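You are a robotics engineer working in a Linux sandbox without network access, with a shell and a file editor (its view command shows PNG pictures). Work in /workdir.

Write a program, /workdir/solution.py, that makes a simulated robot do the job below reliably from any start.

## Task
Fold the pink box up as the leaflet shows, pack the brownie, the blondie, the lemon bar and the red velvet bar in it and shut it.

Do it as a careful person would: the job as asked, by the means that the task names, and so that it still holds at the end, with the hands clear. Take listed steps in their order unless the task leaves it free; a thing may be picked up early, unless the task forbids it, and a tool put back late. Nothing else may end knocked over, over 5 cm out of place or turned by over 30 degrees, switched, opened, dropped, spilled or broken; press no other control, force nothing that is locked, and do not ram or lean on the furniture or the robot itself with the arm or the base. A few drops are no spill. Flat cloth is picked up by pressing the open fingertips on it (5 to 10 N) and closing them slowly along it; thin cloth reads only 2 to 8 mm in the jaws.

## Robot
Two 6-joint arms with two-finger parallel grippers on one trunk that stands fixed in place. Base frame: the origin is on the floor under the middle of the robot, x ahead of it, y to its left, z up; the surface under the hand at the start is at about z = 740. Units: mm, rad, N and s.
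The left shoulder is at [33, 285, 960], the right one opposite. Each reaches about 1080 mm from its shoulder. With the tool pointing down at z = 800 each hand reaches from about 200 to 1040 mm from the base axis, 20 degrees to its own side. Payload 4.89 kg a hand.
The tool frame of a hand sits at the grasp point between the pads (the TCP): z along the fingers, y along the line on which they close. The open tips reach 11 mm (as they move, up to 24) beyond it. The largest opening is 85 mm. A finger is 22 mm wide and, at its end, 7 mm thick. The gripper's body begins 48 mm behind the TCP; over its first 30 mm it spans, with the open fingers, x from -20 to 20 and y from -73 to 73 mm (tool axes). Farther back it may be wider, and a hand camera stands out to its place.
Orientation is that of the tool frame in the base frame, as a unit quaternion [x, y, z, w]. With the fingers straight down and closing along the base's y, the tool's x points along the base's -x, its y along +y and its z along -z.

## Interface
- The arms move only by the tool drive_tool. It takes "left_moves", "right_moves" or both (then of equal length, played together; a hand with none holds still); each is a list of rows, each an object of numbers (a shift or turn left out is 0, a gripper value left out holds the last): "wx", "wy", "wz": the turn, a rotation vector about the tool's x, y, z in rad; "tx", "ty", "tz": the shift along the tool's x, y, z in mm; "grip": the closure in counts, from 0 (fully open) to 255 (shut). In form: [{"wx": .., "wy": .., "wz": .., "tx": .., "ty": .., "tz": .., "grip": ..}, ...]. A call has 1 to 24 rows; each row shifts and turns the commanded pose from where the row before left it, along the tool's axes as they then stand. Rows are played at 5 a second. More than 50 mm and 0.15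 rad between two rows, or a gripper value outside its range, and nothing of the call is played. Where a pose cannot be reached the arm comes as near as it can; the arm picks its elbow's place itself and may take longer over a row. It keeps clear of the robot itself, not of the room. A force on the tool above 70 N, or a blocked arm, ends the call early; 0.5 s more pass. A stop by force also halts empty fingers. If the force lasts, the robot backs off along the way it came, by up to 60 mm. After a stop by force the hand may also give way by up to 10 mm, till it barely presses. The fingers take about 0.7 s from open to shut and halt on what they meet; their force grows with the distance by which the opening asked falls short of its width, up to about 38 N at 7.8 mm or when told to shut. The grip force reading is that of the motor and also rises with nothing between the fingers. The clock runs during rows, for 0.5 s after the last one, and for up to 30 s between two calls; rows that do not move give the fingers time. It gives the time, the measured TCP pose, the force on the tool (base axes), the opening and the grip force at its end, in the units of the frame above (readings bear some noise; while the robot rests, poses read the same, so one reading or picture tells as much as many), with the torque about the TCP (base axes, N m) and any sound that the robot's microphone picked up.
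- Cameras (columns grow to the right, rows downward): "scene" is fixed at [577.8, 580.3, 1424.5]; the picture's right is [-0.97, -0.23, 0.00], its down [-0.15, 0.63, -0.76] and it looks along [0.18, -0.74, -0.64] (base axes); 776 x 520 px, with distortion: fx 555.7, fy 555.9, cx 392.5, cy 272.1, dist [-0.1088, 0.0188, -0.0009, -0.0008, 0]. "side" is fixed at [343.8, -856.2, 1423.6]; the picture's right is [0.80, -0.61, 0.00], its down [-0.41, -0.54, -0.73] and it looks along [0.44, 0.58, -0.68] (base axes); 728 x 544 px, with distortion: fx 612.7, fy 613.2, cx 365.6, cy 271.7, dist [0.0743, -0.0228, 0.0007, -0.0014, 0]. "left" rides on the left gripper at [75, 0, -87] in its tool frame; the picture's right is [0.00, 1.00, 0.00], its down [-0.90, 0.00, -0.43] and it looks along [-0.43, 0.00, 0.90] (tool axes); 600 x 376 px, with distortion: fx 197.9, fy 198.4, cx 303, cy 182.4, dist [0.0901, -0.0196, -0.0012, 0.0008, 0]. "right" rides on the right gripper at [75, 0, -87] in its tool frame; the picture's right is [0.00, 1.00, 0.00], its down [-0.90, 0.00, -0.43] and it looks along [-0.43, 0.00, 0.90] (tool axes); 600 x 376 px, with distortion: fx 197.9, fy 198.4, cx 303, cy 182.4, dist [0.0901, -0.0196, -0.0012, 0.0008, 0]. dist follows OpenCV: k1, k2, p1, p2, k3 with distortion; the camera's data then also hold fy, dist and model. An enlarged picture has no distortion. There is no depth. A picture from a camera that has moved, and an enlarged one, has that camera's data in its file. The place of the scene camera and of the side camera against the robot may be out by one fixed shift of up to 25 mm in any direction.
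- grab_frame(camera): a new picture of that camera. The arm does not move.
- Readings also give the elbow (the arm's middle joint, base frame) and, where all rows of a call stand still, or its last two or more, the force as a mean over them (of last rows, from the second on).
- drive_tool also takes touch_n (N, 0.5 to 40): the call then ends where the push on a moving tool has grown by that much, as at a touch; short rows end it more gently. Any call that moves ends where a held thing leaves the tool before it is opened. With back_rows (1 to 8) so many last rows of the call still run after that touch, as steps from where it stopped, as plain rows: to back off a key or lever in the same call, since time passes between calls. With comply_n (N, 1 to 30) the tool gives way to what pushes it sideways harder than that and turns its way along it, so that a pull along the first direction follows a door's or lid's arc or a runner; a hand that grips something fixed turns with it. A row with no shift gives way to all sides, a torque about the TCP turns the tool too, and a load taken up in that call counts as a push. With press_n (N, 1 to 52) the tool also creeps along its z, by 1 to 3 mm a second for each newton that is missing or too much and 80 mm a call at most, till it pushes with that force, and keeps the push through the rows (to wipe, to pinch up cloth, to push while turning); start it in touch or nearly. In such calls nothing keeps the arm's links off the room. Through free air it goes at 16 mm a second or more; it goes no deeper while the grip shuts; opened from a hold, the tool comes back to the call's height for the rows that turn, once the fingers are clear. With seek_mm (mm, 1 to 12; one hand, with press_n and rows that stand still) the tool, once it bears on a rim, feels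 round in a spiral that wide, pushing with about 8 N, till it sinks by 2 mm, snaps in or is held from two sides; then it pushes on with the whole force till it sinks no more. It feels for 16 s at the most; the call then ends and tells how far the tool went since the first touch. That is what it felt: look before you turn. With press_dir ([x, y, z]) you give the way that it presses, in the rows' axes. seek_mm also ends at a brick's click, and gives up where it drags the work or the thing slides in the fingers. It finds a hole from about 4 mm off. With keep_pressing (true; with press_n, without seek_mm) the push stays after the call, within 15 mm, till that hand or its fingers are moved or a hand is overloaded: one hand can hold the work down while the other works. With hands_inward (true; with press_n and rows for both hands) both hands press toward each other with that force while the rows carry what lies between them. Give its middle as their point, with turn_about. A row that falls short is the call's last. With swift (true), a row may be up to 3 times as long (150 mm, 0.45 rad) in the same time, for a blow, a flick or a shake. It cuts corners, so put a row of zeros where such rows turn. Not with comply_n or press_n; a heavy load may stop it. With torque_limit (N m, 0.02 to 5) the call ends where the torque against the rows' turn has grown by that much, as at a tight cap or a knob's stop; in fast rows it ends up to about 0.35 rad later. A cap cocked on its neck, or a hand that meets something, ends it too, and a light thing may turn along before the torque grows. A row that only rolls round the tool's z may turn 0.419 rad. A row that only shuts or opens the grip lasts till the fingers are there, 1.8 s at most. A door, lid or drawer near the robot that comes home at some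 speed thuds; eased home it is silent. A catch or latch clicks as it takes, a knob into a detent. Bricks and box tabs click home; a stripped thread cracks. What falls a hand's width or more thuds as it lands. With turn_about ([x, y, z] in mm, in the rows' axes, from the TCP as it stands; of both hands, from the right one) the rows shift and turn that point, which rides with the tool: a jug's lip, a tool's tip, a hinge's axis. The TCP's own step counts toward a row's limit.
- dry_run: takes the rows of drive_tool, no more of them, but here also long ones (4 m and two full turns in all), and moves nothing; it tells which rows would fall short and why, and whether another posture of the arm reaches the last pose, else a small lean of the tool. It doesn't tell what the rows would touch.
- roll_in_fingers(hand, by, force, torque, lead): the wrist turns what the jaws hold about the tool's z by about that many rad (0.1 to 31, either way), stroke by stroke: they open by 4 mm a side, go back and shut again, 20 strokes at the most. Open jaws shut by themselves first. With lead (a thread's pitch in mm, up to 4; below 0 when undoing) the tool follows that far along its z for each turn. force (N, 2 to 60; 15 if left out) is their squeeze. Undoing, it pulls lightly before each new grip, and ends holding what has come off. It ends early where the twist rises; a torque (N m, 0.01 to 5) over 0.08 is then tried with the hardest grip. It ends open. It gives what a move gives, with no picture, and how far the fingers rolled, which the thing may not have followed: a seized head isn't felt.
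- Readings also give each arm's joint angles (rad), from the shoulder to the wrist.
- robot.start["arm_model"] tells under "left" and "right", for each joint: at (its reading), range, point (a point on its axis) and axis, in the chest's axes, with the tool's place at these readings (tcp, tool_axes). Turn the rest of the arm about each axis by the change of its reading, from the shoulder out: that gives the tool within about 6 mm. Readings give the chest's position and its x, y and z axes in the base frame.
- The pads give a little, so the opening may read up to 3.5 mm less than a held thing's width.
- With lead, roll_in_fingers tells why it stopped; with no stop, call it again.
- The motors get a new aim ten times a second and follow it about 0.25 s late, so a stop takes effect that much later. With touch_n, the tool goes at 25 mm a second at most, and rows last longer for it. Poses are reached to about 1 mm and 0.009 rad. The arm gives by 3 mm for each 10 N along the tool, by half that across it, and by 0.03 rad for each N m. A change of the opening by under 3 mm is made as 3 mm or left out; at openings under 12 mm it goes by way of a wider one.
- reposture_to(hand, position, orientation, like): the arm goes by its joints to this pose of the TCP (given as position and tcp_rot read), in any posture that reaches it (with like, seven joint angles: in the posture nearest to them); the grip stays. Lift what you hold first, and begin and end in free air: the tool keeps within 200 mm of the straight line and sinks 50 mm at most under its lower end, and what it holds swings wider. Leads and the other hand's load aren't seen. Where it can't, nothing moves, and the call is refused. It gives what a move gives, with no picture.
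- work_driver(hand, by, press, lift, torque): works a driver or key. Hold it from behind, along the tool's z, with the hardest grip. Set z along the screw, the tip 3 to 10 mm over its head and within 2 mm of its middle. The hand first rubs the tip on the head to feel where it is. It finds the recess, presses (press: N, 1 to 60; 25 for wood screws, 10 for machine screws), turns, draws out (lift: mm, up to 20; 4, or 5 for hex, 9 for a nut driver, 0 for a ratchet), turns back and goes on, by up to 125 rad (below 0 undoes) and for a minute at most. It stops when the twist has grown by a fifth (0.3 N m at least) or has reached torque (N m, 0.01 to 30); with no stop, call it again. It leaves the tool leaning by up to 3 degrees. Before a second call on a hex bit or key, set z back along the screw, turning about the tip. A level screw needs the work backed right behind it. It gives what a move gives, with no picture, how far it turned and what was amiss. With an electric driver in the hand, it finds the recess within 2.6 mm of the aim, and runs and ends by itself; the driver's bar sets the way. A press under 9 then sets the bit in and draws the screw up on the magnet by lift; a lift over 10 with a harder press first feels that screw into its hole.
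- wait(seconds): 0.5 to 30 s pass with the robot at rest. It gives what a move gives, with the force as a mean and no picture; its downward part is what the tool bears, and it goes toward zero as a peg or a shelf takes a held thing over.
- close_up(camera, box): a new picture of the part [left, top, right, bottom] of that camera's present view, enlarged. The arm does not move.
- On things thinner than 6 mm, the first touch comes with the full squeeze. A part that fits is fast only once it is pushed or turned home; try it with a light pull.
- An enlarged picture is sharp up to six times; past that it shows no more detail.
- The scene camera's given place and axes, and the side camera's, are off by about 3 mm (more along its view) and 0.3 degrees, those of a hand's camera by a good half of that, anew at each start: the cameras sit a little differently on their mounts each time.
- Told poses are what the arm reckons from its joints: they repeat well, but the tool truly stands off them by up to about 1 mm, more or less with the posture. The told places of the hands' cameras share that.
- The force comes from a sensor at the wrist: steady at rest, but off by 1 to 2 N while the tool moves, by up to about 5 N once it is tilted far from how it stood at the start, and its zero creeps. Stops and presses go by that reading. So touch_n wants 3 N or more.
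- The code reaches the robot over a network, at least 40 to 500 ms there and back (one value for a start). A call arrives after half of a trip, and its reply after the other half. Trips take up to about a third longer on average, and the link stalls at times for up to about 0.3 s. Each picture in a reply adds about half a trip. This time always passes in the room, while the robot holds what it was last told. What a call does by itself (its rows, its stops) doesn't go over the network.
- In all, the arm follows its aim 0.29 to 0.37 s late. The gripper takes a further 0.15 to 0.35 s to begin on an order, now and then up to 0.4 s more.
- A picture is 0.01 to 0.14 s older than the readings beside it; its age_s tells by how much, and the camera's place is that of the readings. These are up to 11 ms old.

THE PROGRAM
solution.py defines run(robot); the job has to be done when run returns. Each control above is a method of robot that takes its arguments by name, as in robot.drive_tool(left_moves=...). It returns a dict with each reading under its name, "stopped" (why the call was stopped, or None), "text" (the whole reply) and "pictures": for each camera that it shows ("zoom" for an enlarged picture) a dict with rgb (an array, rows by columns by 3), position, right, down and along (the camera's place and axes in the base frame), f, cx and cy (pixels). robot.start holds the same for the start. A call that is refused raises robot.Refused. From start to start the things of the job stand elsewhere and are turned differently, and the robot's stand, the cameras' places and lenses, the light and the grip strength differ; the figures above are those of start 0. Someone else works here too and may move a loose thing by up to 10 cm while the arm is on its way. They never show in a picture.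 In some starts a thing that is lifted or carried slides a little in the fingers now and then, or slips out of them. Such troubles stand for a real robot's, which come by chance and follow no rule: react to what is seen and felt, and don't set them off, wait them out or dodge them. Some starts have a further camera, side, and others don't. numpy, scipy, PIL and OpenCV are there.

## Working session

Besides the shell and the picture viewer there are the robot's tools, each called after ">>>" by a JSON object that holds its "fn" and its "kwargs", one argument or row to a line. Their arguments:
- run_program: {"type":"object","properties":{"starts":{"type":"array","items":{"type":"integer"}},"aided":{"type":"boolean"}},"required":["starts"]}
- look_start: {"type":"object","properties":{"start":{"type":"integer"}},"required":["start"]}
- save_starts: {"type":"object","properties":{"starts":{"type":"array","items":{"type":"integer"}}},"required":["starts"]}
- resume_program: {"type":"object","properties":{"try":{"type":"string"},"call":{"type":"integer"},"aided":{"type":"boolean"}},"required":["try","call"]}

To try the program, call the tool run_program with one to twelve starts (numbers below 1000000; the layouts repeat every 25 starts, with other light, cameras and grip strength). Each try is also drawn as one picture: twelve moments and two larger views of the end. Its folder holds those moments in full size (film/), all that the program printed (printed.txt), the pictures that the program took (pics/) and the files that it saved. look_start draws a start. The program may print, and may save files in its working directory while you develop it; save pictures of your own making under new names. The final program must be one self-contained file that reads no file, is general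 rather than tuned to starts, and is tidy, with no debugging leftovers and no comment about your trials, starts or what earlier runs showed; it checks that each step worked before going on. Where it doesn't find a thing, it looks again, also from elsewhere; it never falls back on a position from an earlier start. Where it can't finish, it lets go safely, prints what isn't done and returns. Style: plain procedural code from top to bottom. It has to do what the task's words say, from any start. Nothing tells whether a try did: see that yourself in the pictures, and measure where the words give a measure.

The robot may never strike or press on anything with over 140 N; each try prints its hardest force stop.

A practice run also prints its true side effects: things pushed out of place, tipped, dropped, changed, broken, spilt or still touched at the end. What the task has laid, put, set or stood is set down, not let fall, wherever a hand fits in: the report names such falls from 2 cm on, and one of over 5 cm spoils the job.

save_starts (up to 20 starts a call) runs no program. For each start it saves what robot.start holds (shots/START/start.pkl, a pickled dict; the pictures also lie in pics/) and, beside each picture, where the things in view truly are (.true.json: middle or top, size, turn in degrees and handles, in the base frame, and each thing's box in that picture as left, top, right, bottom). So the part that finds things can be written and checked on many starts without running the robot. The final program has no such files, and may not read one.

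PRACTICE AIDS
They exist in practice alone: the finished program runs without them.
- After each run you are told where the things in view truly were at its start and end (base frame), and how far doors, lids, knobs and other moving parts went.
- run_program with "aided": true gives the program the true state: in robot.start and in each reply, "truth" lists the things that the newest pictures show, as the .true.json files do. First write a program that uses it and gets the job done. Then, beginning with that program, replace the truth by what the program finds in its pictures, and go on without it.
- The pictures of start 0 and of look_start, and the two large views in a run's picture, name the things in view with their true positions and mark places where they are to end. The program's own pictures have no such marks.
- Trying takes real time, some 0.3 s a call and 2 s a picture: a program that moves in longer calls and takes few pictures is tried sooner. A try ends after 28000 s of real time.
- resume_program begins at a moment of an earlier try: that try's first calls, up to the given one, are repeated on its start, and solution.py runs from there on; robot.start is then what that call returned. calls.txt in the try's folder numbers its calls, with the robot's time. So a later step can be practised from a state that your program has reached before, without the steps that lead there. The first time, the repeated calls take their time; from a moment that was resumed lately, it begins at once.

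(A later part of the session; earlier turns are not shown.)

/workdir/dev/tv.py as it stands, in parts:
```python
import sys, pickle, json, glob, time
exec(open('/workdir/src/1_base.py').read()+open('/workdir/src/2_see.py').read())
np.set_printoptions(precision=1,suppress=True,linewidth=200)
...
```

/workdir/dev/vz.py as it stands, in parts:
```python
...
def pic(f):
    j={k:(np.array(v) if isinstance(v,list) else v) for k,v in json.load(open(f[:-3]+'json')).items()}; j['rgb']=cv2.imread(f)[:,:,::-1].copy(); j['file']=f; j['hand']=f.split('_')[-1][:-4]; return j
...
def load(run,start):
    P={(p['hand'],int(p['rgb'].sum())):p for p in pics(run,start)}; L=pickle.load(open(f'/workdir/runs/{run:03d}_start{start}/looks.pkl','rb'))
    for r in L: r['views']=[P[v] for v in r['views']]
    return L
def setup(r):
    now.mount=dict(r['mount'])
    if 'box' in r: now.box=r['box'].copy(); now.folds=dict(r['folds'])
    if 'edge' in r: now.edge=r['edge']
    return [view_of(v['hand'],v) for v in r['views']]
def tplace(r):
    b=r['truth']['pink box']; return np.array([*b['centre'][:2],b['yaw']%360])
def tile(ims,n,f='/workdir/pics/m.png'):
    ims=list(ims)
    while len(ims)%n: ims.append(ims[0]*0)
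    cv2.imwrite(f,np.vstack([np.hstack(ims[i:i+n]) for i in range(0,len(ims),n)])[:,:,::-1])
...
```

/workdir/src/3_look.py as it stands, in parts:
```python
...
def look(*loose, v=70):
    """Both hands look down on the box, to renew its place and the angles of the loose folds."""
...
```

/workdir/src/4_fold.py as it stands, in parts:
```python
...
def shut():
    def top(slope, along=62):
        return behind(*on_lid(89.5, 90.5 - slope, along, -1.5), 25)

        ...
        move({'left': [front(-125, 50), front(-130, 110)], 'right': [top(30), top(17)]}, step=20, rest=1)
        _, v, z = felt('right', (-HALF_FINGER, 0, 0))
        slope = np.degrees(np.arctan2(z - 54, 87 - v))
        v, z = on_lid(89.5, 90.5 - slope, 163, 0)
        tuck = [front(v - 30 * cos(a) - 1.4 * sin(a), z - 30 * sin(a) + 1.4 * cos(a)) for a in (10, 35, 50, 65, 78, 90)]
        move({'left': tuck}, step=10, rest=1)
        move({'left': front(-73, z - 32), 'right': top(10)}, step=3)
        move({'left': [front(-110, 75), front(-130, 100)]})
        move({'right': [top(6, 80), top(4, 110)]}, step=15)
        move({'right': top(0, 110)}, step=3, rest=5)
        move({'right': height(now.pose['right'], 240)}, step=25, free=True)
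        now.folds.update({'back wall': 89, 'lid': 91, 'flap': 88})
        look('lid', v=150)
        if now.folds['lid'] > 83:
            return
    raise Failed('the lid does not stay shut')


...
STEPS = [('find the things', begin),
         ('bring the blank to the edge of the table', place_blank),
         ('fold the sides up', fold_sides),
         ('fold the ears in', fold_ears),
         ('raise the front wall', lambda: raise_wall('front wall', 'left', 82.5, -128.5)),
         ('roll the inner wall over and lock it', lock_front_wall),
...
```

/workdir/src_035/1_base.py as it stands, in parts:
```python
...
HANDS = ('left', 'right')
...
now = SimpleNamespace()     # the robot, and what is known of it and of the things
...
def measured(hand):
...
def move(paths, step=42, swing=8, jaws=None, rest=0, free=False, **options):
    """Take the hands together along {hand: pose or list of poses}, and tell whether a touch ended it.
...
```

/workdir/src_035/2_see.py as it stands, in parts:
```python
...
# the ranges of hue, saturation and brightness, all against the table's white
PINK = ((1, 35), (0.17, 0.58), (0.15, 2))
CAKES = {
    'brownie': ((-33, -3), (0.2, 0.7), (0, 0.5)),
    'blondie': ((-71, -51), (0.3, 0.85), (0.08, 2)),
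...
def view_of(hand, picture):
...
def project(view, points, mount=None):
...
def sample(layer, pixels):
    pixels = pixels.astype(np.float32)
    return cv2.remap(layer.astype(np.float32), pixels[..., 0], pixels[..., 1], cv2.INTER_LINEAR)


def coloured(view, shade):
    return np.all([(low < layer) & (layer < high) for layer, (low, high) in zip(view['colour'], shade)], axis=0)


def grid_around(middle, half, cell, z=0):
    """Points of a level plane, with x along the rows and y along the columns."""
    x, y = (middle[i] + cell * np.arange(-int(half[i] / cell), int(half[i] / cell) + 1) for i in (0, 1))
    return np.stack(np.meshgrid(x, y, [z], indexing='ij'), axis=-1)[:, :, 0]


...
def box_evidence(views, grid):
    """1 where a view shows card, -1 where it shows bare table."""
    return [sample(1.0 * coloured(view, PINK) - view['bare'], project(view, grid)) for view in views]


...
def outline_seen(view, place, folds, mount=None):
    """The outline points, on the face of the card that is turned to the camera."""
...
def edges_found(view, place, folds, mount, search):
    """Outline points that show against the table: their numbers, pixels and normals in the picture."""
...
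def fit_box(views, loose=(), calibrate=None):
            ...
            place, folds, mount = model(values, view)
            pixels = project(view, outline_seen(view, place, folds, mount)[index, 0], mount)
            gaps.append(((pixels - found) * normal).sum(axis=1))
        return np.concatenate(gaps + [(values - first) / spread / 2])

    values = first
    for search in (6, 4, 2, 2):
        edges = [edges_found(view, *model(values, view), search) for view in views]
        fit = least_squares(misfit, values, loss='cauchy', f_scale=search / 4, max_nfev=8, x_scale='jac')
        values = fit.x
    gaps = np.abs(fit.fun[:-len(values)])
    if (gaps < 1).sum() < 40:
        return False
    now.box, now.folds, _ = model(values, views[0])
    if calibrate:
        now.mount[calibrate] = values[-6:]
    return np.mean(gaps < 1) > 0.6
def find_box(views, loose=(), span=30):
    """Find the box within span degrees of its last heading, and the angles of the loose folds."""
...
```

```bash
cd /workdir; cat b.py dev/wrap.py dev/vz.py dev/x1.py m2.py; cat runs/041_start5/trace.txt | cut -c1-260; ls runs
```

```text
"""b.py [-f] [-c] [-l LAST] [-r RUN START CALL] [extra.py]: -f final, -c cheat"""
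import sys, pickle, glob
a = sys.argv[1:]
s = ''.join(open(f).read() for f in sorted(glob.glob('/workdir/src/*.py')))
if '-f' not in a:
    s += open('/workdir/dev/wrap.py').read()
    if '-c' in a: s = s.replace('CHEAT = False', 'CHEAT = True')
    if '-p' in a: s = s.replace('PROBE = ()', 'PROBE = ' + repr(a[a.index('-p') + 1].split(',')))
    if '-l' in a: s = s.replace('LAST = 99', 'LAST = ' + a[a.index('-l') + 1])
    if '-r' in a:
        r, k = a[a.index('-r') + 1:][:2]; R = {}
        for rr in r.split(','):
          for d in glob.glob(f'/workdir/runs/{int(rr):03d}_start' + (a[a.index('-s') + 1] if '-s' in a else '*')):
            times = {int(l.split()[0]): float(l.split()[1]) for l in open(d + '/calls.txt') if l.split() and l.split()[0].isdigit()}
            for c, h in pickle.load(open(d + '/state.pkl', 'rb')).items():
                if pickle.loads(bytes.fromhex(h))[0] == int(k): R[times[c]] = h; print(d.split('/')[-1], 'call', c, 't', times[c])
        s = s.replace('RESUME = None', 'RESUME = ' + repr(R))
    for f in a:
        if f.endswith('.py'): s += open(f).read()
open('/workdir/solution.py', 'w').write(s); compile(s, 'solution.py', 'exec')


# ================= dev wrapper =================
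import pickle, time, sys
np.set_printoptions(precision=1, suppress=True, linewidth=200)
RESUME = None
PROBE = ()
CHEAT = False
D = SimpleNamespace(n=0, truth={}, log={}, looks=[], fresh={})
TN = {'far side': 'left side', 'near side': 'right side', 'far back ear': 'left back ear', 'far front ear': 'left front ear', 'near back ear': 'right back ear', 'near front ear': 'right front ear', 'far wing': 'left lid wing', 'near wing': 'right lid wing', 'flap': 'lid flap'}
SH = {'left side': 'far', 'right side': 'near', 'left back ear': 'eFB', 'left front ear': 'eFF', 'right back ear': 'eNB', 'right front ear': 'eNF', 'front wall': 'h1', 'wall top': 'h2', 'inner wall': 'h3', 'back wall': 'back', 'lid': 'lid', 'left lid wing': 'wF', 'right lid wing': 'wN', 'lid flap': 'flap'}
class Spy:
    def __init__(s, robot): s.r = robot; s.start = robot.start; s.Refused = robot.Refused
    def __getattr__(s, name):
        def f(**kw):
            r = getattr(s.r, name)(**kw); D.n += 1
            for t in r.get('truth') or []: D.truth[t['name']] = {k: t[k] for k in ('centre', 'yaw', 'tilt', 'now') if k in t}; D.fresh[t['name']] = D.n
            ex = [l for l in r['text'].split('\n') if not l.startswith(('left_', 'right_', 'chest', 'time')) and 'joints allow' not in l]
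            if name == 'drive_tool':
                fr = sys._getframe(2); who = f'{fr.f_code.co_name}:{fr.f_lineno}'
                if who.startswith(('set_jaws', 'let_go', 'move', 'lift')): fr = fr.f_back; who += f'<{fr.f_code.co_name}:{fr.f_lineno}'
                s2 = ''
                for h in HANDS:
                    if h + '_moves' in kw and hasattr(now, 'box'):
                        old = now.reading; now.reading = r; s2 += f" {h[0]}{felt(h)} F{(spin(now.box[2]).T @ r[h + '_ft_force']).round().astype(int)} w{r[h + '_width']}/{r[h + '_grip_force']}"; now.reading = old
                open('trace.txt', 'a').write(f"{D.n} t{r['time']:.0f} {who}{s2} {' '.join(ex)}\n")
                if PROBE and any(k in who for k in PROBE):
                    self_ = Spy.__getattr__(s, 'grab_frame'); self_(camera=[h for h in HANDS if h + '_moves' in kw][0]); open('trace.txt', 'a').write('      ' + angles() + ' tilt' + str(D.truth['pink box'].get('tilt')) + '\n')
                for l in ex:
                    if 'left the tool' not in l and 'as was asked' not in l: print(f'  [{D.n}] {who}', l[:130])
            return r
        return f
def true_place():
    b = D.truth['pink box']; return np.array([*b['centre'][:2], b['yaw'] % 360])
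def true_fold(name):
    g = lambda n: D.truth.get('pink box ' + n, {}).get('now', 0)
    return g('wall top') + g('inner wall') if name == 'inner wall' else g(TN.get(name, name))
def angles():
    return ' '.join(f"{s}={D.truth['pink box ' + n]['now']:.0f}" for n, s in SH.items() if 'pink box ' + n in D.truth and abs(D.truth['pink box ' + n]['now'] - getattr(D, 'last' + s, 0)) > 2.5 and not setattr(D, 'last' + s, D.truth['pink box ' + n]['now']))
def slim(v): return (v['hand'], int(v['rgb'].sum()))
_find_box = find_box
def find_box(views, loose=(), span=30):
    rec = dict(kind='box', n=D.n, views=[slim(v) for v in views], loose=loose, span=span, box=now.box.copy(), folds=dict(now.folds), mount=dict(now.mount))
    ok = _find_box(views, loose, span)
    if D.truth:
        rec['truth'] = dict(D.truth); e = now.box - true_place()
        msg = f"<{D.n}> {'' if ok else 'FAIL '}e{e} " + ' '.join(f'{n}:{now.folds[n]:.0f}' for n in loose) + ' | ' + angles()
        open('trace.txt', 'a').write(msg + '\n')
        if loose or not ok or np.abs(e).max() > 2: print(msg)
        if CHEAT and (not ok or np.abs(e).max() > 2.5): now.box = true_place()
        if CHEAT:
            for n in loose: now.folds[n] = true_fold(n)
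            ok = True
    else: print(f"<{D.n}> {'' if ok else 'FAIL '}{now.box} " + ' '.join(f'{n}:{now.folds[n]:.0f}' for n in loose))
    D.looks.append(rec)
    return ok
_fit_box = fit_box
def fit_box(views, loose=(), calibrate=None):
    if calibrate: D.looks.append(dict(kind='cal', n=D.n, views=[slim(v) for v in views], box=now.box.copy(), folds=dict(now.folds), mount=dict(now.mount), truth=dict(D.truth), hand=calibrate))
    ok = _fit_box(views, loose, calibrate)
    if calibrate: print('cal', calibrate, ok, now.mount[calibrate].round(2).tolist(), now.box - true_place() if D.truth else '')
    return ok
_measure_cake = measure_cake
def measure_cake(name, view, near, z=0):
    p = _measure_cake(name, view, near, z)
    D.looks.append(dict(kind='cake', n=D.n, name=name, views=[slim(view)], near=near, z=z, mount=dict(now.mount), truth=dict(D.truth)))
    if name in D.truth:
        t = D.truth[name]; tp = np.array([*t['centre'][:2], t['yaw']])
        e = None if p is None else np.array([*(p - tp)[:2], nearest_angle(p[2] - tp[2], 0, 90)])
        msg = f"<{D.n}> {name} z{z:.0f} true {t['centre']} {t['tilt'] or ''} e{e}"
        open('trace.txt', 'a').write(msg + '\n')
        if e is None or np.abs(e).max() > 3: print(msg)
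        if CHEAT and (e is None or np.abs(e).max() > 3) and np.hypot(*(tp - near)[:2]) < 40 and abs(t['centre'][2] - 753 - z) < 15: p = tp
    elif p is None: print(f'<{D.n}> {name} z{z:.0f} none')
    return p
_spot_cake = spot_cake
def spot_cake(name, views):
    p = _spot_cake(name, views)
    D.looks.append(dict(kind='spot', n=D.n, name=name, views=[slim(v) for v in views], edge=now.edge, mount=dict(now.mount), truth=dict(D.truth)))
    if name in D.truth:
        tp = np.array([*D.truth[name]['centre'][:2], 0]); bad = p is None or np.hypot(*(p - tp)[:2]) > 15
        if bad: print(f'<{D.n}> spot {name} {p} true {tp}')
        if bad and CHEAT: p = tp
    return p
_put_aside = put_aside
def put_aside(name, polygons):
    a = now.cakes.get(name); _put_aside(name, polygons); print(f'<{D.n}> aside {name} {a} -> {now.cakes.get(name)}')
def checkpoint(k):
    D.log[D.n] = pickle.dumps((k, {a: b for a, b in vars(now).items() if a not in ('robot', 'reading')}, D.n, D.truth, {h: now.robot.start['arm_model'][h] for h in HANDS})).hex()
_run, _prepare = run, prepare
def run(robot):
    global prepare
    spy = Spy(robot); first = 0
    if RESUME:
        first, state, D.n, D.truth, am = pickle.loads(bytes.fromhex(RESUME[min(RESUME, key=lambda t: abs(t - robot.start['time']))])); spy.start = dict(robot.start, arm_model=am)
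        def prepare(r): _prepare(r); vars(now).update(state)
    def wrapped(k, what, step):
        def f():
            checkpoint(k); open('trace.txt', 'a').write(f'== {k} {what}\n'); print(f"== {k} call {D.n} t{now.reading['time']:.0f}"); step()
        return what, f
    STEPS[:] = [wrapped(k, *s) for k, s in enumerate(STEPS)][first:LAST]
    try: _run(spy)
    finally:
        pickle.dump(D.log, open('state.pkl', 'wb')); print('end', D.n, now.reading['time'], angles())
        pickle.dump(D.looks, open('looks.pkl', 'wb'))
LAST = 99
import sys, pickle, glob, time
exec(''.join(open(f).read() for f in sorted(glob.glob('/workdir/src/*.py'))))
np.set_printoptions(precision=1,suppress=True,linewidth=200)
import json
def pic(f):
    j={k:(np.array(v) if isinstance(v,list) else v) for k,v in json.load(open(f[:-3]+'json')).items()}; j['rgb']=cv2.imread(f)[:,:,::-1].copy(); j['file']=f; j['hand']=f.split('_')[-1][:-4]; return j
def pics(run,start): return [pic(f) for f in sorted(glob.glob(f'/workdir/runs/{run:03d}_start{start}/pics/*t.png'))]
def load(run,start):
    P={(p['hand'],int(p['rgb'].sum())):p for p in pics(run,start)}; L=pickle.load(open(f'/workdir/runs/{run:03d}_start{start}/looks.pkl','rb'))
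    for r in L: r['views']=[P[v] for v in r['views']]
    return L
def setup(r):
    now.mount=dict(r['mount'])
    if 'box' in r: now.box=r['box'].copy(); now.folds=dict(r['folds'])
    if 'edge' in r: now.edge=r['edge']
    return [view_of(v['hand'],v) for v in r['views']]
def tplace(r):
    b=r['truth']['pink box']; return np.array([*b['centre'][:2],b['yaw']%360])
def tile(ims,n,f='/workdir/pics/m.png'):
    ims=list(ims)
    while len(ims)%n: ims.append(ims[0]*0)
    cv2.imwrite(f,np.vstack([np.hstack(ims[i:i+n]) for i in range(0,len(ims),n)])[:,:,::-1])
def clouds(D,cols,f='/workdir/pics/m.png'):
    R=[(-.2,1.6),(-1.7,.4),(-3.2,.3)]; ims=[]
    for i,j in ((0,1),(0,2),(1,2)):
        im=np.full((480,480,3),255,np.uint8); X=lambda a,k:np.clip((np.asarray(a)-R[k][0])/(R[k][1]-R[k][0])*479,0,479).astype(int)
        for t in np.arange(-3.2,1.7,.2):
            if R[i][0]<t<R[i][1]: im[:,X(t,i)]=215; cv2.putText(im,f'{t:.1f}',(int(X(t,i))-10,475),0,.33,(0,0,0))
            if R[j][0]<t<R[j][1]: im[479-X(t,j)]=215; cv2.putText(im,f'{t:.1f}',(0,479-int(X(t,j))),0,.33,(0,0,0))
        for k,col in cols.items():
            if k in D: a=np.concatenate(D[k]); a=a[np.random.permutation(len(a))[:4000]]; im[479-X(a[:,j],j),X(a[:,i],i)]=col
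        ims.append(im)
    tile(ims,3,f)
COLS={'pink':(255,0,255),'floor':(0,160,0),'brownie':(90,40,0),'blondie':(255,130,0),'lemon bar':(170,170,0),'red velvet bar':(255,0,0),'other':(0,0,255)}

def x1():
    now.pose = {h: measured(h) for h in HANDS}
    def astride(z, lean=0, v=-83):
        return at(0, v, z, 0, (0, lean))
    now.clicks = 0
    for k in range(2):
        move({'left': astride(now.pose['left'][2] + 2)}, jaws={'left': 16}, rest=2)
        move({'left': astride(28)}, step=10, free=True)
        move({}, jaws={'left': 6}, rest=4)
        for z in (20, 14, 8, 2):
            move({'left': astride(z)}, step=3, rest=1)
            if now.clicks: break
        if now.clicks: break
    set_jaws('left', 30)
    move({'left': astride(80)}, free=True)
STEPS[5] = ('x', x1)
import cv2,sys,glob,numpy as np
d=glob.glob(f'/workdir/runs/{int(sys.argv[1]):03d}_start{sys.argv[2]}')[0]
fs=[glob.glob(f'{d}/pics/{int(k):03d}_*.png')[0] if k.isdigit() else glob.glob(f'{d}/{k}')[0] for k in sys.argv[3:]]
ims=[cv2.resize(cv2.imread(f),(600,376),interpolation=cv2.INTER_AREA) for f in fs]
n=2 if len(ims)<=4 else 3
while len(ims)%n: ims.append(ims[0]*0)
cv2.imwrite('/workdir/pics/m.png',np.vstack([np.hstack(ims[i:i+n]) for i in range(0,len(ims),n)]))
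== 6 draw the box nearer
185 t313 grip_front_wall:939 l[  0.3 -83.7  79.7] F[-1  0  0] w30.7/0.1 
186 t314 grip_front_wall:940 l[ -0.6 -82.8  24.5] F[-1  1  1] w30.7/0.2 
187 t316 set_jaws:189<grip_front_wall:941 l[ -0.5 -82.8  24.4] F[-1  1  1] w9.6/41.6 
188 t319 drag_tray:953 l[ -28.1 -200.    24.8] F[0 0 1] w9.6/41.7 
189 t321 set_jaws:189<release_front_wall:947 l[ -0.8 -82.6  24.8] F[-1  0  1] w31.2/0.0 
190 t322 let_go:211<release_front_wall:948 l[ -0.7 -82.7  79.7] F[0 1 0] w31.2/0.1 
191 t324 look:518 l[ -40.7 -199.9  149.6] F[-1  1  1] w0.0/31.1 r[-40.2  69.8 209.4] F[0 0 0] w0.0/31.5 
<193> e[-0.1  1.4 -0.2]  | far=89 near=90 eFB=86 eFF=90 eNB=82 eNF=90 h1=90 h2=82 h3=97
== 7 raise the back wall
194 t328 grip_front_wall:939 l[  0.1 -83.   79.8] F[-1  0  0] w30.7/0.0 
195 t330 grip_front_wall:940 l[  0.2 -83.1  24.6] F[-1  0  0] w30.7/0.1 
196 t332 set_jaws:189<grip_front_wall:941 l[  0.3 -83.1  25. ] F[-1  0  1] w9.6/42.2 
197 t334 swing_ear:824 r[-56.3 118.   62.5] F[0 0 0] w0.0/30.6 
198 t338 swing_ear:825 r[-57.3  45.7  22.1] F[0 0 0] w0.0/30.6 
199 t340 swing_ear:826 r[-44.4 108.   80. ] F[-1  0  0] w0.0/30.8 
200 t342 swing_ear:824 r[ 54.8 117.3  62.6] F[0 0 0] w0.0/30.6 
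201 t347 swing_ear:825 r[58.  45.3 21.6] F[-1  0  0] w0.0/31.1 
202 t349 swing_ear:826 r[ 45.8 108.   79.8] F[0 0 0] w0.0/31.2 
203 t350 raise_back_wall:986 r[ 59.9 149.8 110.1] F[-1  0  0] w0.0/31.1 
204 t352 set_jaws:189<release_front_wall:947 l[  0.3 -83.2  25. ] F[-1  0  1] w31.2/0.1 
205 t353 let_go:211<release_front_wall:948 l[ -0.2 -83.1  80.2] F[-1  0  0] w31.2/0.1 
206 t358 hold_down:202 l[ 0.2 14.1 34.7] F[-1  0 -1] w0.0/31.0 
207 t359 hold_down:203 l[ 0.3 15.5 13.1] F[-2 -1 -1] w0.0/31.1 
208 t361 hold_down:205 l[-0.3 15.6  7.2] F[12 -4 45] w0.0/32.0 
209 t365 raise_wall:864 r[141.4 250.7 -24.4] F[0 0 1] w0.0/31.0 
      eFB=93 eNB=94 tilt0
211 t371 raise_wall:865 r[118.7 107.9 136.5] F[2 2 0] w0.0/30.5 
      back=78 wN=3 tilt0
213 t373 raise_wall:865 r[118.3  97.  137.6] F[ 2  2 -2] w0.0/31.4 
      back=84 tilt0
215 t376 raise_wall:866 r[160.  245.3 200.2] F[0 0 0] w0.0/30.7 
      back=30 tilt0
217 t378 let_go:211<raise_wall:867 l[ 0.  16.5 85.7] F[-1  0 -2] w0.0/30.7 
       tilt0
219 t383 look:518 l[ -39.3 -200.2  148.9] F[-1  1  1] w0.0/31.1 r[-40.9  69.8 209.3] F[0 0 0] w0.0/30.8 
<221> e[-0.5  1.8 -0.1] back wall:30 | 
== 8 fold the wings and the flap
222 t388 park_right:740 r[  1.4 360.5 230.3] F[0 0 0] w0.0/31.0 
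223 t392 crease:777 l[-20.6 162.2  77.2] F[-2  0 -2] w0.0/31.0 
       tilt0
225 t394 crease:778 l[-20.7 189.4  33.8] F[-1 -1 -2] w0.0/30.9 
      back=25 tilt10
227 t396 hold_down:202 l[-20.1 213.1  35.5] F[-1 -1 -3] w0.0/31.2 
228 t397 hold_down:203 l[-20.5 214.1  14.5] F[-1 -1 -2] w0.0/31.3 
229 t399 hold_down:205 l[-20.8 214.    9.5] F[11 -8 40] w0.0/31.5 
230 t403 crease:782 r[141.8 244.1  18.4] F[-1  0  0] w0.0/31.1 
       tilt25
232 t404 crease:785 r[139.5 245.4 -11.7] F[0 0 0] w0.0/31.0 
       tilt25
234 t406 crease:788 r[130.4 245.4 -13.2] F[1 0 0] w0.0/31.5 
       tilt25
236 t408 crease:788 r[130.3 245.6 -14. ] F[9 3 1] w0.0/31.6 
      wN=0 tilt25
238 t410 crease:788 r[129.9 245.7 -14.1] F[14  1  2] w0.0/31.9 
       tilt25
240 t413 lift:764<crease:793 r[114.6 245.7  18.9] F[8 1 2] w0.0/31.6 
      wN=50 tilt25
242 t417 crease:799 r[ 52.1 254.9   7.1] F[4 0 7] w0.0/31.9 
      wN=172 tilt25
244 t420 crease:801 r[117.8 255.1  75.1] F[-1  0 -1] w0.0/31.1 
      wN=97 tilt25
246 t423 park_right:740 r[ -0.1 361.3 230.5] F[0 0 0] w0.0/30.9 
247 t425 crease:804 l[-19.9 163.3  47.8] F[-1  0 -3] w0.0/31.0 
       tilt0
249 t427 let_go:211<crease:805 l[-20.3 164.7 131.1] F[-1  0 -3] w0.0/30.7 
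       tilt0
251 t432 look:518 l[-40.3 -69.9 149.4] F[0 0 1] w0.0/31.1 r[-41.1 200.8 210.4] F[-1  0  0] w0.0/31.2 
<253> e[-0.5  1.2  0.2] back wall:24 near wing:0 | 
254 t435 park_right:740 r[  1.  360.1 229.6] F[0 0 0] w0.0/31.6 
255 t439 crease:777 l[  9.8 170.1  67.8] F[-1  0 -3] w0.0/31.1 
       tilt0
257 t441 crease:778 l[ 10.1 189.7  33.8] F[-2  0 -2] w0.0/31.3 
       tilt9
259 t443 hold_down:202 l[ 10.4 213.6  34.8] F[-2  0 -2] w0.0/30.5 
260 t444 hold_down:203 l[  9.7 212.7  15.2] F[-1  0 -2] w0.0/30.5 
261 t446 hold_down:205 l[  9.7 212.5   9.5] F[13 -8 42] w0.0/31.8 
262 t450 crease:782 r[-139.1  235.    18.2] F[0 0 0] w0.0/31.2 
       tilt24
264 t452 crease:785 r[-140.1  235.    -0.1] F[1 0 4] w0.0/31.0 
       tilt24
266 t454 crease:788 r[-131.2  235.1    0. ] F[-4  0  4] w0.0/32.3 
       tilt24
268 t456 crease:788 r[-131.1  235.2    0.1] F[-10   0   3] w0.0/32.2 
       tilt24
270 t457 crease:788 r[-131.2  235.1    0.2] F[-14  -1   2] w0.0/31.8 
       tilt24
272 t460 lift:764<crease:793 r[-119.2  235.2   30.3] F[-12   0   4] w0.0/31.5 
      wF=45 tilt24
274 t462 crease:795 r[-141.4  234.9   35.6] F[0 0 0] w0.0/31.0 
      wF=18 tilt24
276 t463 crease:796 r[-135.   265.3    2.5] F[0 0 0] w0.0/30.9 
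       tilt24
278 t466 lift:764<crease:797 r[-112.6  265.8   27.1] F[-4  0 -3] w0.0/31.7 
      wF=57 tilt24
280 t471 crease:799 r[-52.8 265.5   7.7] F[-3  0  4] w0.0/31.8 
      wF=172 tilt24
282 t474 crease:801 r[-117.7  265.6   75.5] F[0 0 0] w0.0/31.2 
      wF=97 tilt24
284 t476 park_right:740 r[ -0.3 359.  230. ] F[0 0 0] w0.0/31.2 
285 t478 crease:804 l[  9.9 171.   40.3] F[-2  0 -3] w0.0/30.7 
       tilt1
287 t480 let_go:211<crease:805 l[  9.1 174.4 133.1] F[-1 -1 -3] w0.0/31.3 
       tilt0
289 t485 look:518 l[-40.2 -70.5 150.2] F[-1  0  0] w0.0/31.1 r[-41.1 199.2 209.3] F[-1  0  0] w0.0/31.0 
<291> e[-0.1  0.9  0.2] back wall:23 far wing:90 | 
292 t489 park_right:740 r[ -0.2 358.9 230.5] F[-1  0  0] w0.0/31.6 
293 t493 crease:777 l[  9.8 171.8  65.9] F[-1  0 -2] w0.0/31.2 
       tilt0
295 t495 crease:778 l[  9.8 190.   33.6] F[-2  0 -3] w0.0/31.6 
       tilt8
297 t497 hold_down:202 l[ 10.3 213.8  35.4] F[-2 -1 -3] w0.0/31.0 
298 t498 hold_down:203 l[  9.9 212.7  14.8] F[-1  0 -2] w0.0/32.0 
299 t500 hold_down:205 l[  9.4 213.1   9.6] F[10 -6 42] w0.0/31.8 
300 t505 crease:782 r[ -0.5 362.4  18.1] F[0 0 0] w0.0/30.6 
       tilt23
302 t507 crease:785 r[ -0.2 362.7   0. ] F[2 0 6] w0.0/31.2 
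       tilt23
304 t509 crease:788 r[ -0.9 355.7   0. ] F[-1  6  5] w0.0/32.1 
       tilt23
306 t511 crease:788 r[ -0.9 355.8   0.1] F[ 1 11  6] w0.0/32.3 
       tilt23
308 t512 crease:788 r[ -1.  355.7   0.1] F[ 0 15  6] w0.0/31.1 
       tilt23
310 t515 lift:764<crease:793 r[ -1.  344.4  29.5] F[ 0 12  6] w0.0/32.2 
      flap=44 tilt23
312 t517 crease:795 r[ -0.4 365.   35.8] F[0 0 0] w0.0/31.3 
      flap=18 tilt23
314 t518 crease:796 r[  0.3 358.1   1.9] F[-1  0  0] w0.0/31.4 
       tilt23
316 t521 lift:764<crease:797 r[  0.5 336.3  26.4] F[-1  3 -2] w0.0/31.8 
      flap=59 tilt23
318 t524 crease:799 r[  0.  298.2  35.1] F[0 3 0] w0.0/31.7 
      flap=116 tilt23
320 t526 crease:801 r[  0.2 341.9  74.5] F[ 0  0 -1] w0.0/31.1 
      flap=60 tilt23
322 t530 park_right:740 r[  0.2 359.8 230.6] F[ 0  0 -1] w0.0/31.0 
323 t532 crease:804 l[ 10.1 172.9  39. ] F[-2 -1 -3] w0.0/30.9 
      back=22 tilt2
325 t534 let_go:211<crease:805 l[  8.9 176.2 132. ] F[-2  0 -2] w0.0/30.7 
       tilt0
327 t538 look:518 l[-40.4 -70.2 150.2] F[-1  1  0] w0.0/31.0 r[-41.3 200.2 211.3] F[0 0 0] w0.0/31.3 
<329> e[-1.1  0.9  0.3] back wall:22 flap:60 | 
002_start0
004_start4
005_start6
006_start6
007_start6
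008_start6
009_start6
010_start6
011_start6
012_start6
014_start31
014_start56
014_start6
015_start31
015_start56
015_start6
017_start31
017_start56
017_start6
017_start81
018_start31
018_start56
018_start6
019_start181
019_start56
020_start181
020_start56
021_start181
022_start181
023_start181
024_start181
025_start181
026_start181
027_start181
028_start181
029_start181
030_start181
031_start181
032_start14
032_start2
032_start5
032_start8
033_start11
033_start2
033_start5
033_start8
034_start10
034_start3
034_start4
035_start11
035_start2
035_start5
035_start8
036_start11
036_start2
036_start5
037_start5
038_start5
039_start5
040_start5
041_start5
```

```bash
cd /workdir; ls runs/041_start5/pics | tail -70 | tr '\n' ' '; cat > dev/u1.py <<'E'
exec(open('/workdir/dev/vz.py').read())
L=load(41,5)
ims=[]
for r in L:
    if r['kind']=='box': 
        print(r['n'],r['loose'],[v['file'][-14:] for v in r['views']])
        if r['n'] in (221,253,329): ims+=[v['rgb'] for v in r['views']]
tile(ims,2)
E
python3 dev/u1.py
```

```text
296_right.json 296_right.png 300_left.json 300_left.png 302_left.json 302_left.png 307_right.json 307_right.png 309_right.json 309_right.png 311_right.json 311_right.png 313_right.json 313_right.png 315_right.json 315_right.png 318_right.json 318_right.png 320_right.json 320_right.png 322_right.json 322_right.png 324_right.json 324_right.png 326_right.json 326_right.png 328_right.json 328_right.png 331_left.json 331_left.png 333_left.json 333_left.png 336_left.json 336_left.png 337_right.json 337_right.png 340_left.json 340_left.png 342_left.json 342_left.png 347_right.json 347_right.png 349_right.json 349_right.png 351_right.json 351_right.png 354_right.json 354_right.png 356_right.json 356_right.png 358_right.json 358_right.png 360_right.json 360_right.png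 362_right.json 362_right.png 364_right.json 364_right.png 366_right.json 366_right.png 368_right.json 368_right.png 371_left.json 371_left.png 373_left.json 373_left.png 376_left.json 376_left.png 377_right.json 377_right.png 193 () ['s/230_left.png', '/231_right.png']
221 ('back wall',) ['s/261_left.png', '/262_right.png']
253 ('back wall', 'near wing') ['s/295_left.png', '/296_right.png']
291 ('back wall', 'far wing') ['s/336_left.png', '/337_right.png']
329 ('back wall', 'flap') ['s/376_left.png', '/377_right.png']
```

View /workdir/pics/m.png

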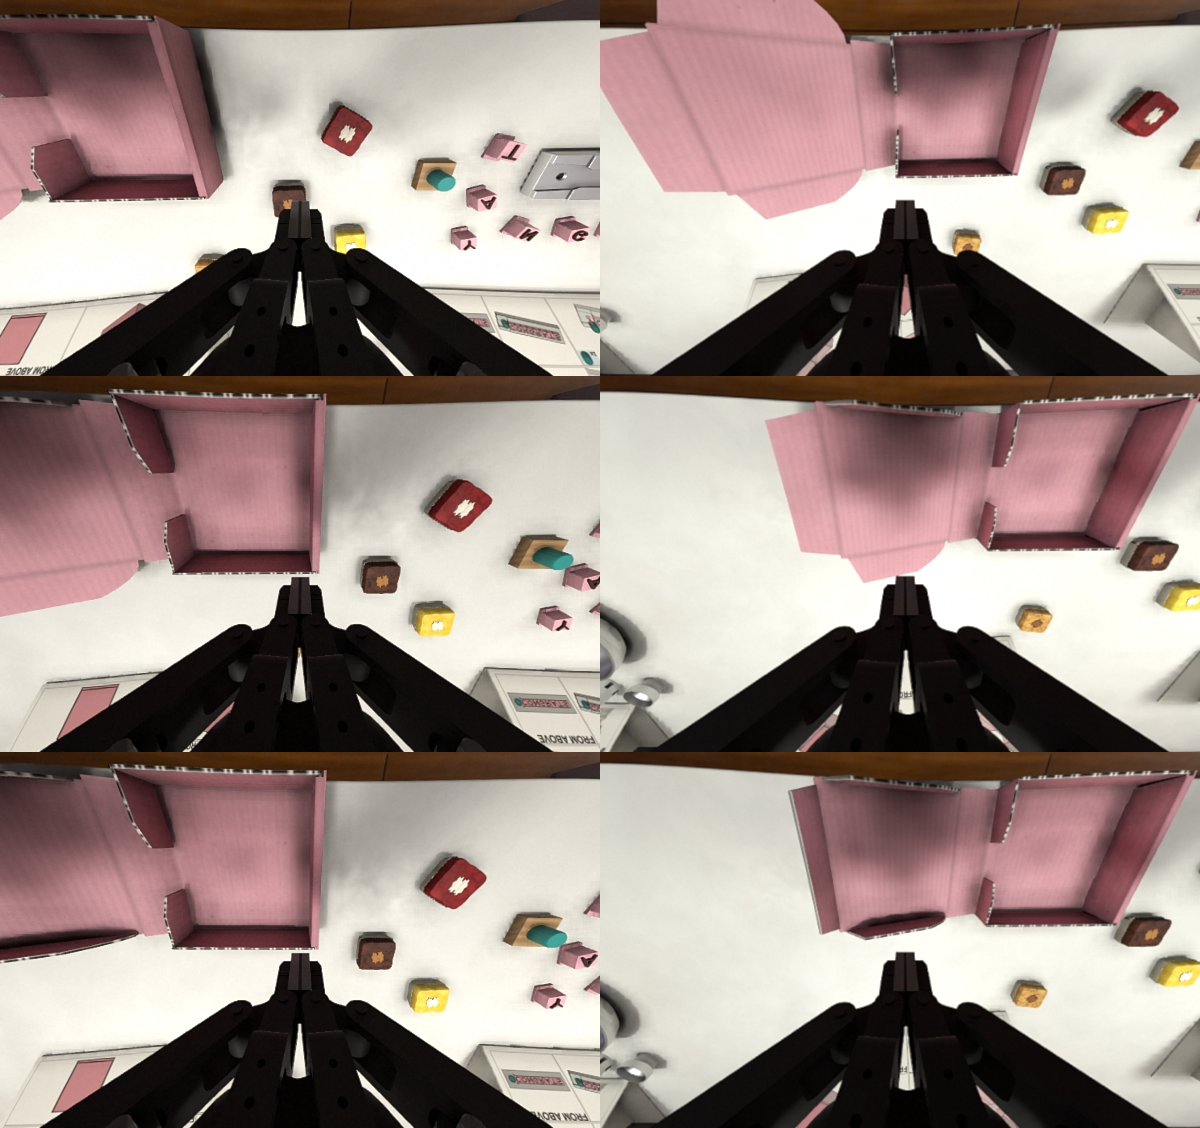

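```bash
cd /workdir; ls shots | tr '\n' ' '; cat > dev/u2.py <<'E'
exec(open('/workdir/dev/vz.py').read())
now.mount={h:np.zeros(6) for h in HANDS}
ims=[]
for d in sorted(glob.glob('/workdir/shots/*'), key=lambda s:int(s.split('/')[-1])):
    f=glob.glob(d+'/pics/*_left.png')[0]; v=view_of('left',pic(f))
    g=grid_around((480,0),(60,250),4); px=project(v,g); ok=(px[...,1]>2)&(px[...,1]<200)&(px[...,0]>2)&(px[...,0]<598)
    if ok.sum()<20: print(d,'no'); continue
    print(d.split('/')[-1], [np.percentile(sample(c,px)[ok],[5,50,95]).round(2).tolist() for c in v['colour']])
    ims.append(cv2.resize(v['rgb'],(240,150),interpolation=cv2.INTER_AREA))
tile(ims[:30],6)
E
python3 dev/u2.py | cut -c1-170 | sed 's/0000[0-9]*//g; s/9999[0-9]*/9/g'
```

```text
0 1 10 106 11 12 13 131 14 156 181 2 3 31 4 5 56 6 7 8 81 9 0 [[-58.91, -50.85, -40.05], [0.55, 0.8, 1.04], [0.15, 0.21, 0.3]]
1 [[-62.46, -55.16, -42.8], [0.64, 0.89, 1.13], [0.15, 0.22, 0.34]]
2 [[-63.8, -56.88, -48.97], [0.73, 0.93, 1.16], [0.15, 0.22, 0.33]]
3 [[-63.35, -56.67, -50.61], [0.8, 0.94, 1.2], [0.24, 0.29, 0.31]]
4 [[-59.88, -51.96, -40.55], [0.57, 0.83, 1.08], [0.16, 0.21, 0.27]]
5 [[-62.95, -56.43, -49.54], [0.78, 0.97, 1.22], [0.18, 0.27, 0.33]]
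6 [[-62.04, -56.79, -52.54], [0.86, 0.97, 1.17], [0.15, 0.19, 0.23]]
7 [[-60.97, -52.18, -39.41], [0.62, 0.85, 1.1], [0.15, 0.2, 0.36]]
8 [[-62.0, -53.69, -38.76], [0.58, 0.88, 1.13], [0.15, 0.21, 0.34]]
9 [[-56.32, -46.25, -35.38], [0.53, 0.74, 0.99], [0.15, 0.19, 0.25]]
10 [[-63.65, -58.62, -52.72], [0.87, 1.06, 1.29], [0.14, 0.21, 0.32]]
11 [[-60.66, -53.79, -43.77], [0.75, 0.92, 1.15], [0.13, 0.18, 0.28]]
12 [[-63.45, -58.62, -53.39], [0.9, 1.05, 1.27], [0.14, 0.19, 0.24]]
13 [[-63.13, -57.76, -51.76], [0.9, 1.03, 1.26], [0.14, 0.2, 0.26]]
14 [[-64.12, -59.16, -54.31], [0.95, 1.13, 1.37], [0.17, 0.21, 0.25]]
31 [[-59.18, -52.24, -45.07], [0.89, 1.04, 1.26], [0.14, 0.2, 0.31]]
56 [[-60.34, -53.68, -38.52], [0.63, 0.93, 1.16], [0.14, 0.19, 0.27]]
81 [[-60.02, -52.49, -41.5], [0.61, 0.85, 1.05], [0.17, 0.21, 0.33]]
106 [[-60.09, -53.43, -39.94], [0.58, 0.86, 1.07], [0.19, 0.24, 0.34]]
131 [[-61.03, -56.17, -48.23], [0.8, 1.0, 1.18], [0.14, 0.2, 0.28]]
156 [[-63.65, -57.49, -49.31], [0.81, 0.98, 1.25], [0.18, 0.23, 0.27]]
181 [[-62.78, -57.51, -50.61], [0.83, 1.02, 1.23], [0.14, 0.24, 0.32]]
```

View /workdir/pics/m.png

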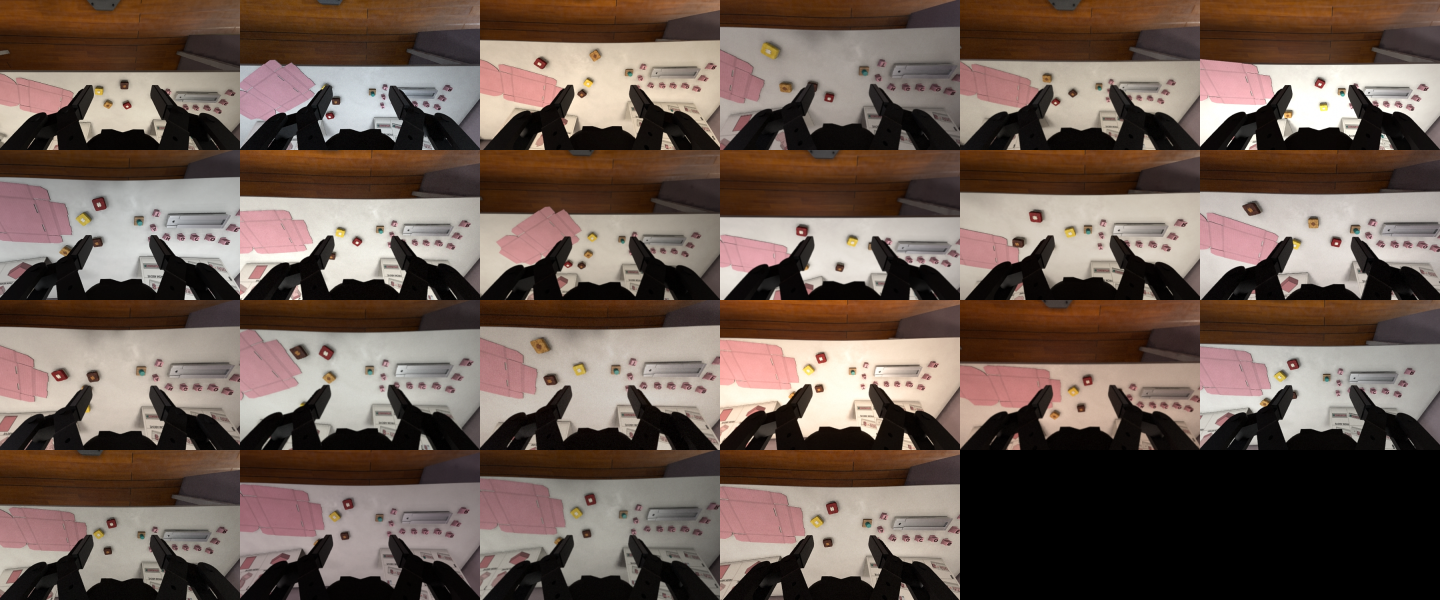

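```bash
cd /workdir; python3 - <<'E'
p='src/2_see.py'; s=open(p).read()
s=s.replace("""PINK = ((1, 35), (0.17, 0.58), (0.15, 2))
""","""PINK = ((1, 35), (0.17, 0.58), (0.15, 2))
WOOD = ((-75, -25), (0.4, 2), (0.05, 0.6))
""")
s=s.replace('''    """1 where a view shows card, -1 where it shows bare table."""
    return [sample(1.0 * coloured(view, PINK) - view['bare'], project(view, grid)) for view in views]''',
'''    """1 where a view shows card, -1 where it shows the bare table or the room's floor."""
    layers = [1.0 * coloured(view, PINK) - view['bare'] - coloured(view, WOOD) for view in views]
    return [sample(layer, project(view, grid)) for view, layer in zip(views, layers)]''')
s=s.replace("""fit = least_squares(misfit, values, loss='cauchy', f_scale=search / 4, max_nfev=8, x_scale='jac')""",
"""fit = least_squares(misfit, values, bounds=(first - 3 * spread, first + 3 * spread),
                            loss='cauchy', f_scale=search / 4, max_nfev=8, x_scale='jac')""")
open(p,'w').write(s)
E
cat > dev/u3.py <<'E'
exec(open('/workdir/dev/vz.py').read())
from multiprocessing import Pool
TN = {'far side': 'left side', 'near side': 'right side', 'far back ear': 'left back ear', 'far front ear': 'left front ear', 'near back ear': 'right back ear', 'near front ear': 'right front ear', 'far wing': 'left lid wing', 'near wing': 'right lid wing', 'flap': 'lid flap'}
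def tf(r,name):
    g = lambda n: r['truth'].get('pink box ' + n, {}).get('now', 0)
    return g('wall top') + g('inner wall') if name == 'inner wall' else g(TN.get(name, name))
def one(a):
    out=[]
    for r in load(*a):
        if r['kind']!='box' or 'truth' not in r: continue
        V=setup(r); t=time.time(); ok=find_box(V,r['loose'],r['span']); e=now.box-tplace(r)
        bad=(not ok) or np.abs(e).max()>2.5 or any(abs(now.folds[n]-tf(r,n))>12 for n in r['loose'])
        out.append((bad,f"{a} <{r['n']}> {len(V)} {'' if ok else 'FAIL'} e{e} "+' '.join(f"{n}:{now.folds[n]:.0f}/{tf(r,n):.0f}" for n in r['loose'])))
    return out
runs=[int(x) for x in sys.argv[1].split(',')]
A=[(r,int(d.split('start')[1])) for r in runs for d in glob.glob(f'/workdir/runs/{r:03d}_start*') if glob.glob(d+'/looks.pkl')]
cv2.setNumThreads(1)
R=sum(Pool(4).map(one,A),[])
for b,s in R:
    if b or len(sys.argv)>2: print(s)
print(sum(b for b,_ in R),'bad of',len(R))
E
nproc; time python3 dev/u3.py 33,34,35,36,37,38,41
```

```text
2
(35, 8) <6> 4 FAIL e[ 0.6 -3.  -0.1] 
(35, 8) <15> 1  e[ 2.6 -0.9  0.2] 
(35, 8) <30> 1  e[ 1.3 -4.5  0.4] 
(35, 8) <157> 2  e[ 0.  -0.9 -0.2] front wall:40/10
(35, 8) <183> 2  e[ 0.4 -0.2 -0.2] front wall:41/10
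(35, 8) <209> 2  e[-0.3 -0.1 -0.2] front wall:41/10
(35, 5) <28> 1  e[-3.6 -0.8  0.4] 
(35, 11) <48> 1  e[ 0.5  2.9 -0.6] 
(35, 2) <31> 1  e[-0.4 -2.6 -0.5] 
(36, 5) <28> 1  e[-3.7 -0.9  0.4] 
(38, 5) <210> 2  e[1.2 1.1 0.7] back wall:5/21
(38, 5) <224> 2  e[0.4 1.8 0.3] back wall:3/24
12 bad of 93
real	1m9.050s
user	1m32.310s
sys	0m1.584s
```

```bash
cd /workdir; cat > dev/u4.py <<'E'
exec(open('/workdir/dev/vz.py').read())
ims=[]
for a,n in (((35,8),30),((35,8),15),((35,5),28),((35,11),48)):
    r=[r for r in load(*a) if r['kind']=='box' and r['n']==n][0]
    V=setup(r); find_box(V); v=V[0]; im=v['rgb'].copy(); print(now.box, tplace(r), now.mount['right'])
    idx,found,normal=edges_found(v,now.box,now.folds,None,2)
    for p in project(v,outline_seen(v,tplace(r),now.folds)[:,0]): cv2.circle(im,tuple(np.round(p).astype(int)),0,(0,0,255),-1)
    for p in found: cv2.circle(im,tuple(np.round(p).astype(int)),1,(0,200,0),-1)
    ims.append(im)
tile(ims,2)
E
python3 dev/u4.py; grep -h "^<" runs/03[3-6]_start*/trace.txt | grep -v true | head -0; for d in runs/035_start8 runs/035_start5; do sed -n '/== 1/,/== 2/p' $d/trace.txt | grep -E "^<|slide" | cut -c1-140; done
```

```text
[ 732.3 -168.5  180.4] [ 731. -164.  180.] [-0.4  0.9 -2.  -0.1  0.1  0.1]
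[ 777.6 -105.9  211.2] [ 775. -105.  211.] [-0.4  0.9 -2.  -0.1  0.1  0.1]
[ 803.4 -234.8  174.4] [ 807. -234.  174.] [0. 0. 0. 0. 0. 0.]
[ 679.5 -195.1  179.4] [ 679. -198.  180.] [ 0.8  2.5 -1.8  0.2  0.   0.1]
<13> e[-1.2 -0.5  0.3]  | 
14 t24 slide_blank:710 r[  1.1 -91.1  64.2] F[0 0 0] w61.6/0.1 
<15> e[ 2.6 -0.9  0.2]  | 
16 t26 slide_blank:719 r[ -0.2 -93.    9.6] F[0 0 0] w61.6/0.0 
17 t28 slide_blank:720 r[ -0.3 -92.5   4.2] F[0 1 0] w61.6/0.4 stopped in row 6 (right hand): the force on the tool changed by as much as wa
18 t31 slide_blank:722 r[ -0.1 -91.6   6. ] F[0 1 1] w51.9/21.4 
19 t35 slide_blank:724 r[ 21.8 -50.7   6.7] F[0 0 0] w51.9/20.8 
20 t37 set_jaws:189<slide_blank:726 r[  0.3 -91.2   6.7] F[0 1 0] w60.1/0.0 
21 t39 slide_blank:710 r[  0.2 -90.8  64.8] F[0 1 0] w62.7/0.0 
<22> e[ 1.9 -1.3  0.7]  | 
<30> e[ 1.3 -4.5  0.4]  | 
<33> e[-0.1 -0.5  0.6]  | 
<12> brownie z0 true [885.0, 22.0, 753.0]  e[-1.5 -2.   1. ]
<21> brownie z0 true [888.0, 152.0, 753.0]  e[-1.8 -1.5 -2.1]
<28> e[-3.6 -0.8  0.4]  | 
29 t45 slide_blank:710 r[ -0.2 -91.3  64.3] F[0 0 2] w61.9/0.1 
<30> e[0.7 0.4 0.4]  | 
31 t46 slide_blank:719 r[  0.5 -93.    9.7] F[0 0 2] w61.9/0.1 
32 t48 slide_blank:720 r[  0.1 -92.9   4. ] F[0 0 2] w61.9/0.3 stopped in row 6 (right hand): the force on the tool changed by as much as wa
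33 t51 slide_blank:722 r[  0.8 -90.7   5.1] F[0 0 1] w52.5/24.4 
34 t53 slide_blank:724 r[  80.4 -176.     6.1] F[0 0 1] w52.5/24.1 
35 t55 set_jaws:189<slide_blank:726 r[  0.1 -90.9   6.2] F[0 0 2] w60.3/0.1 
36 t57 slide_blank:710 r[  0.5 -90.6  64.6] F[0 0 2] w60.3/0.2 
<37> e[ 0.7 -0.2  0. ]  | 
<45> e[-0.3 -2.4 -0.1]  | 
<48> e[-0.5  0.6  0. ]  | 
```

View /workdir/pics/m.png

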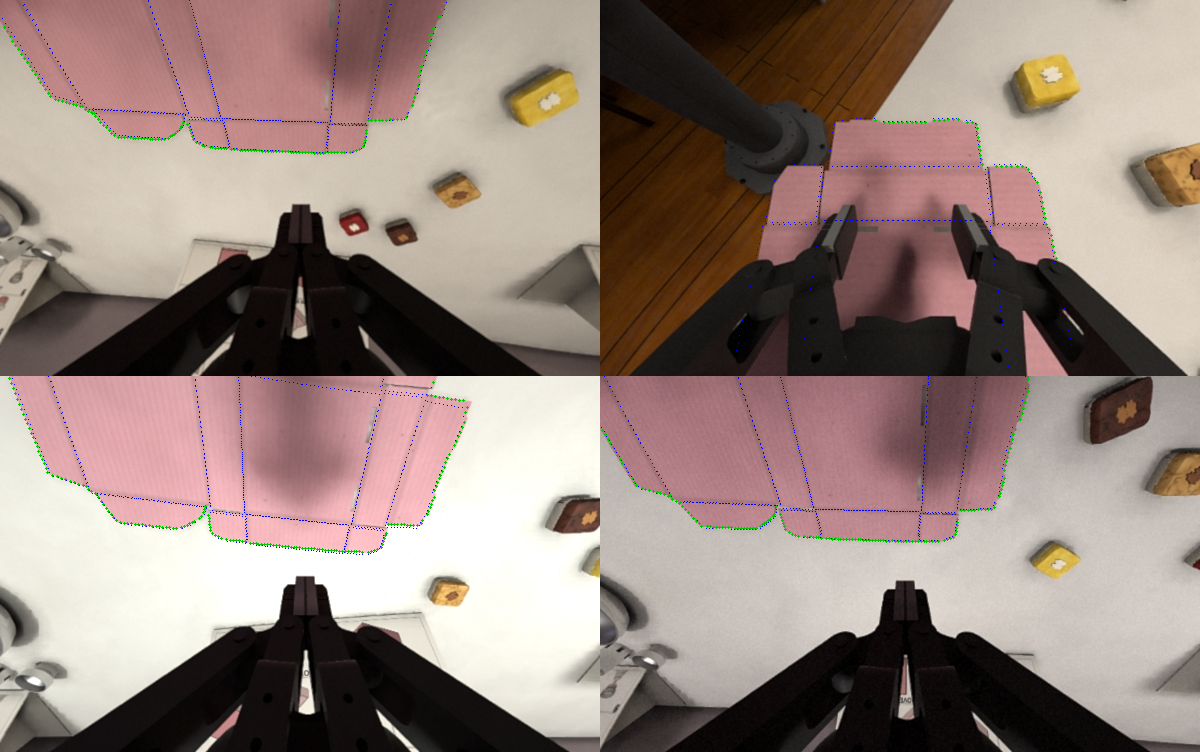

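```bash
cd /workdir; cp -r src src_041; python3 - <<'E'
p='src/4_fold.py'; s=open(p).read()
s=s.replace("""        move({'right': [top(6, 80), top(4, 110)]}, step=15)
        move({'right': top(0, 110)}, step=3, rest=5)
""","""        move({'right': [top(8, 80), top(6, 110)]}, step=15)
        move({'right': top(3.5, 110)}, step=3, rest=5)
""")
open(p,'w').write(s)
E
cat > dev/x2.py <<'E'

def x2():
    now.pose = {h: measured(h) for h in HANDS}
    now.folds.update({'back wall': 22, 'near wing': 96, 'far wing': 96, 'flap': 60})
    look('back wall')
STEPS[8] = ('x', x2)
E
python3 b.py -p shut,push_lid_up -r 41 8 -s 5 dev/x2.py
```

```text
041_start5 call 221 t 383.3
```

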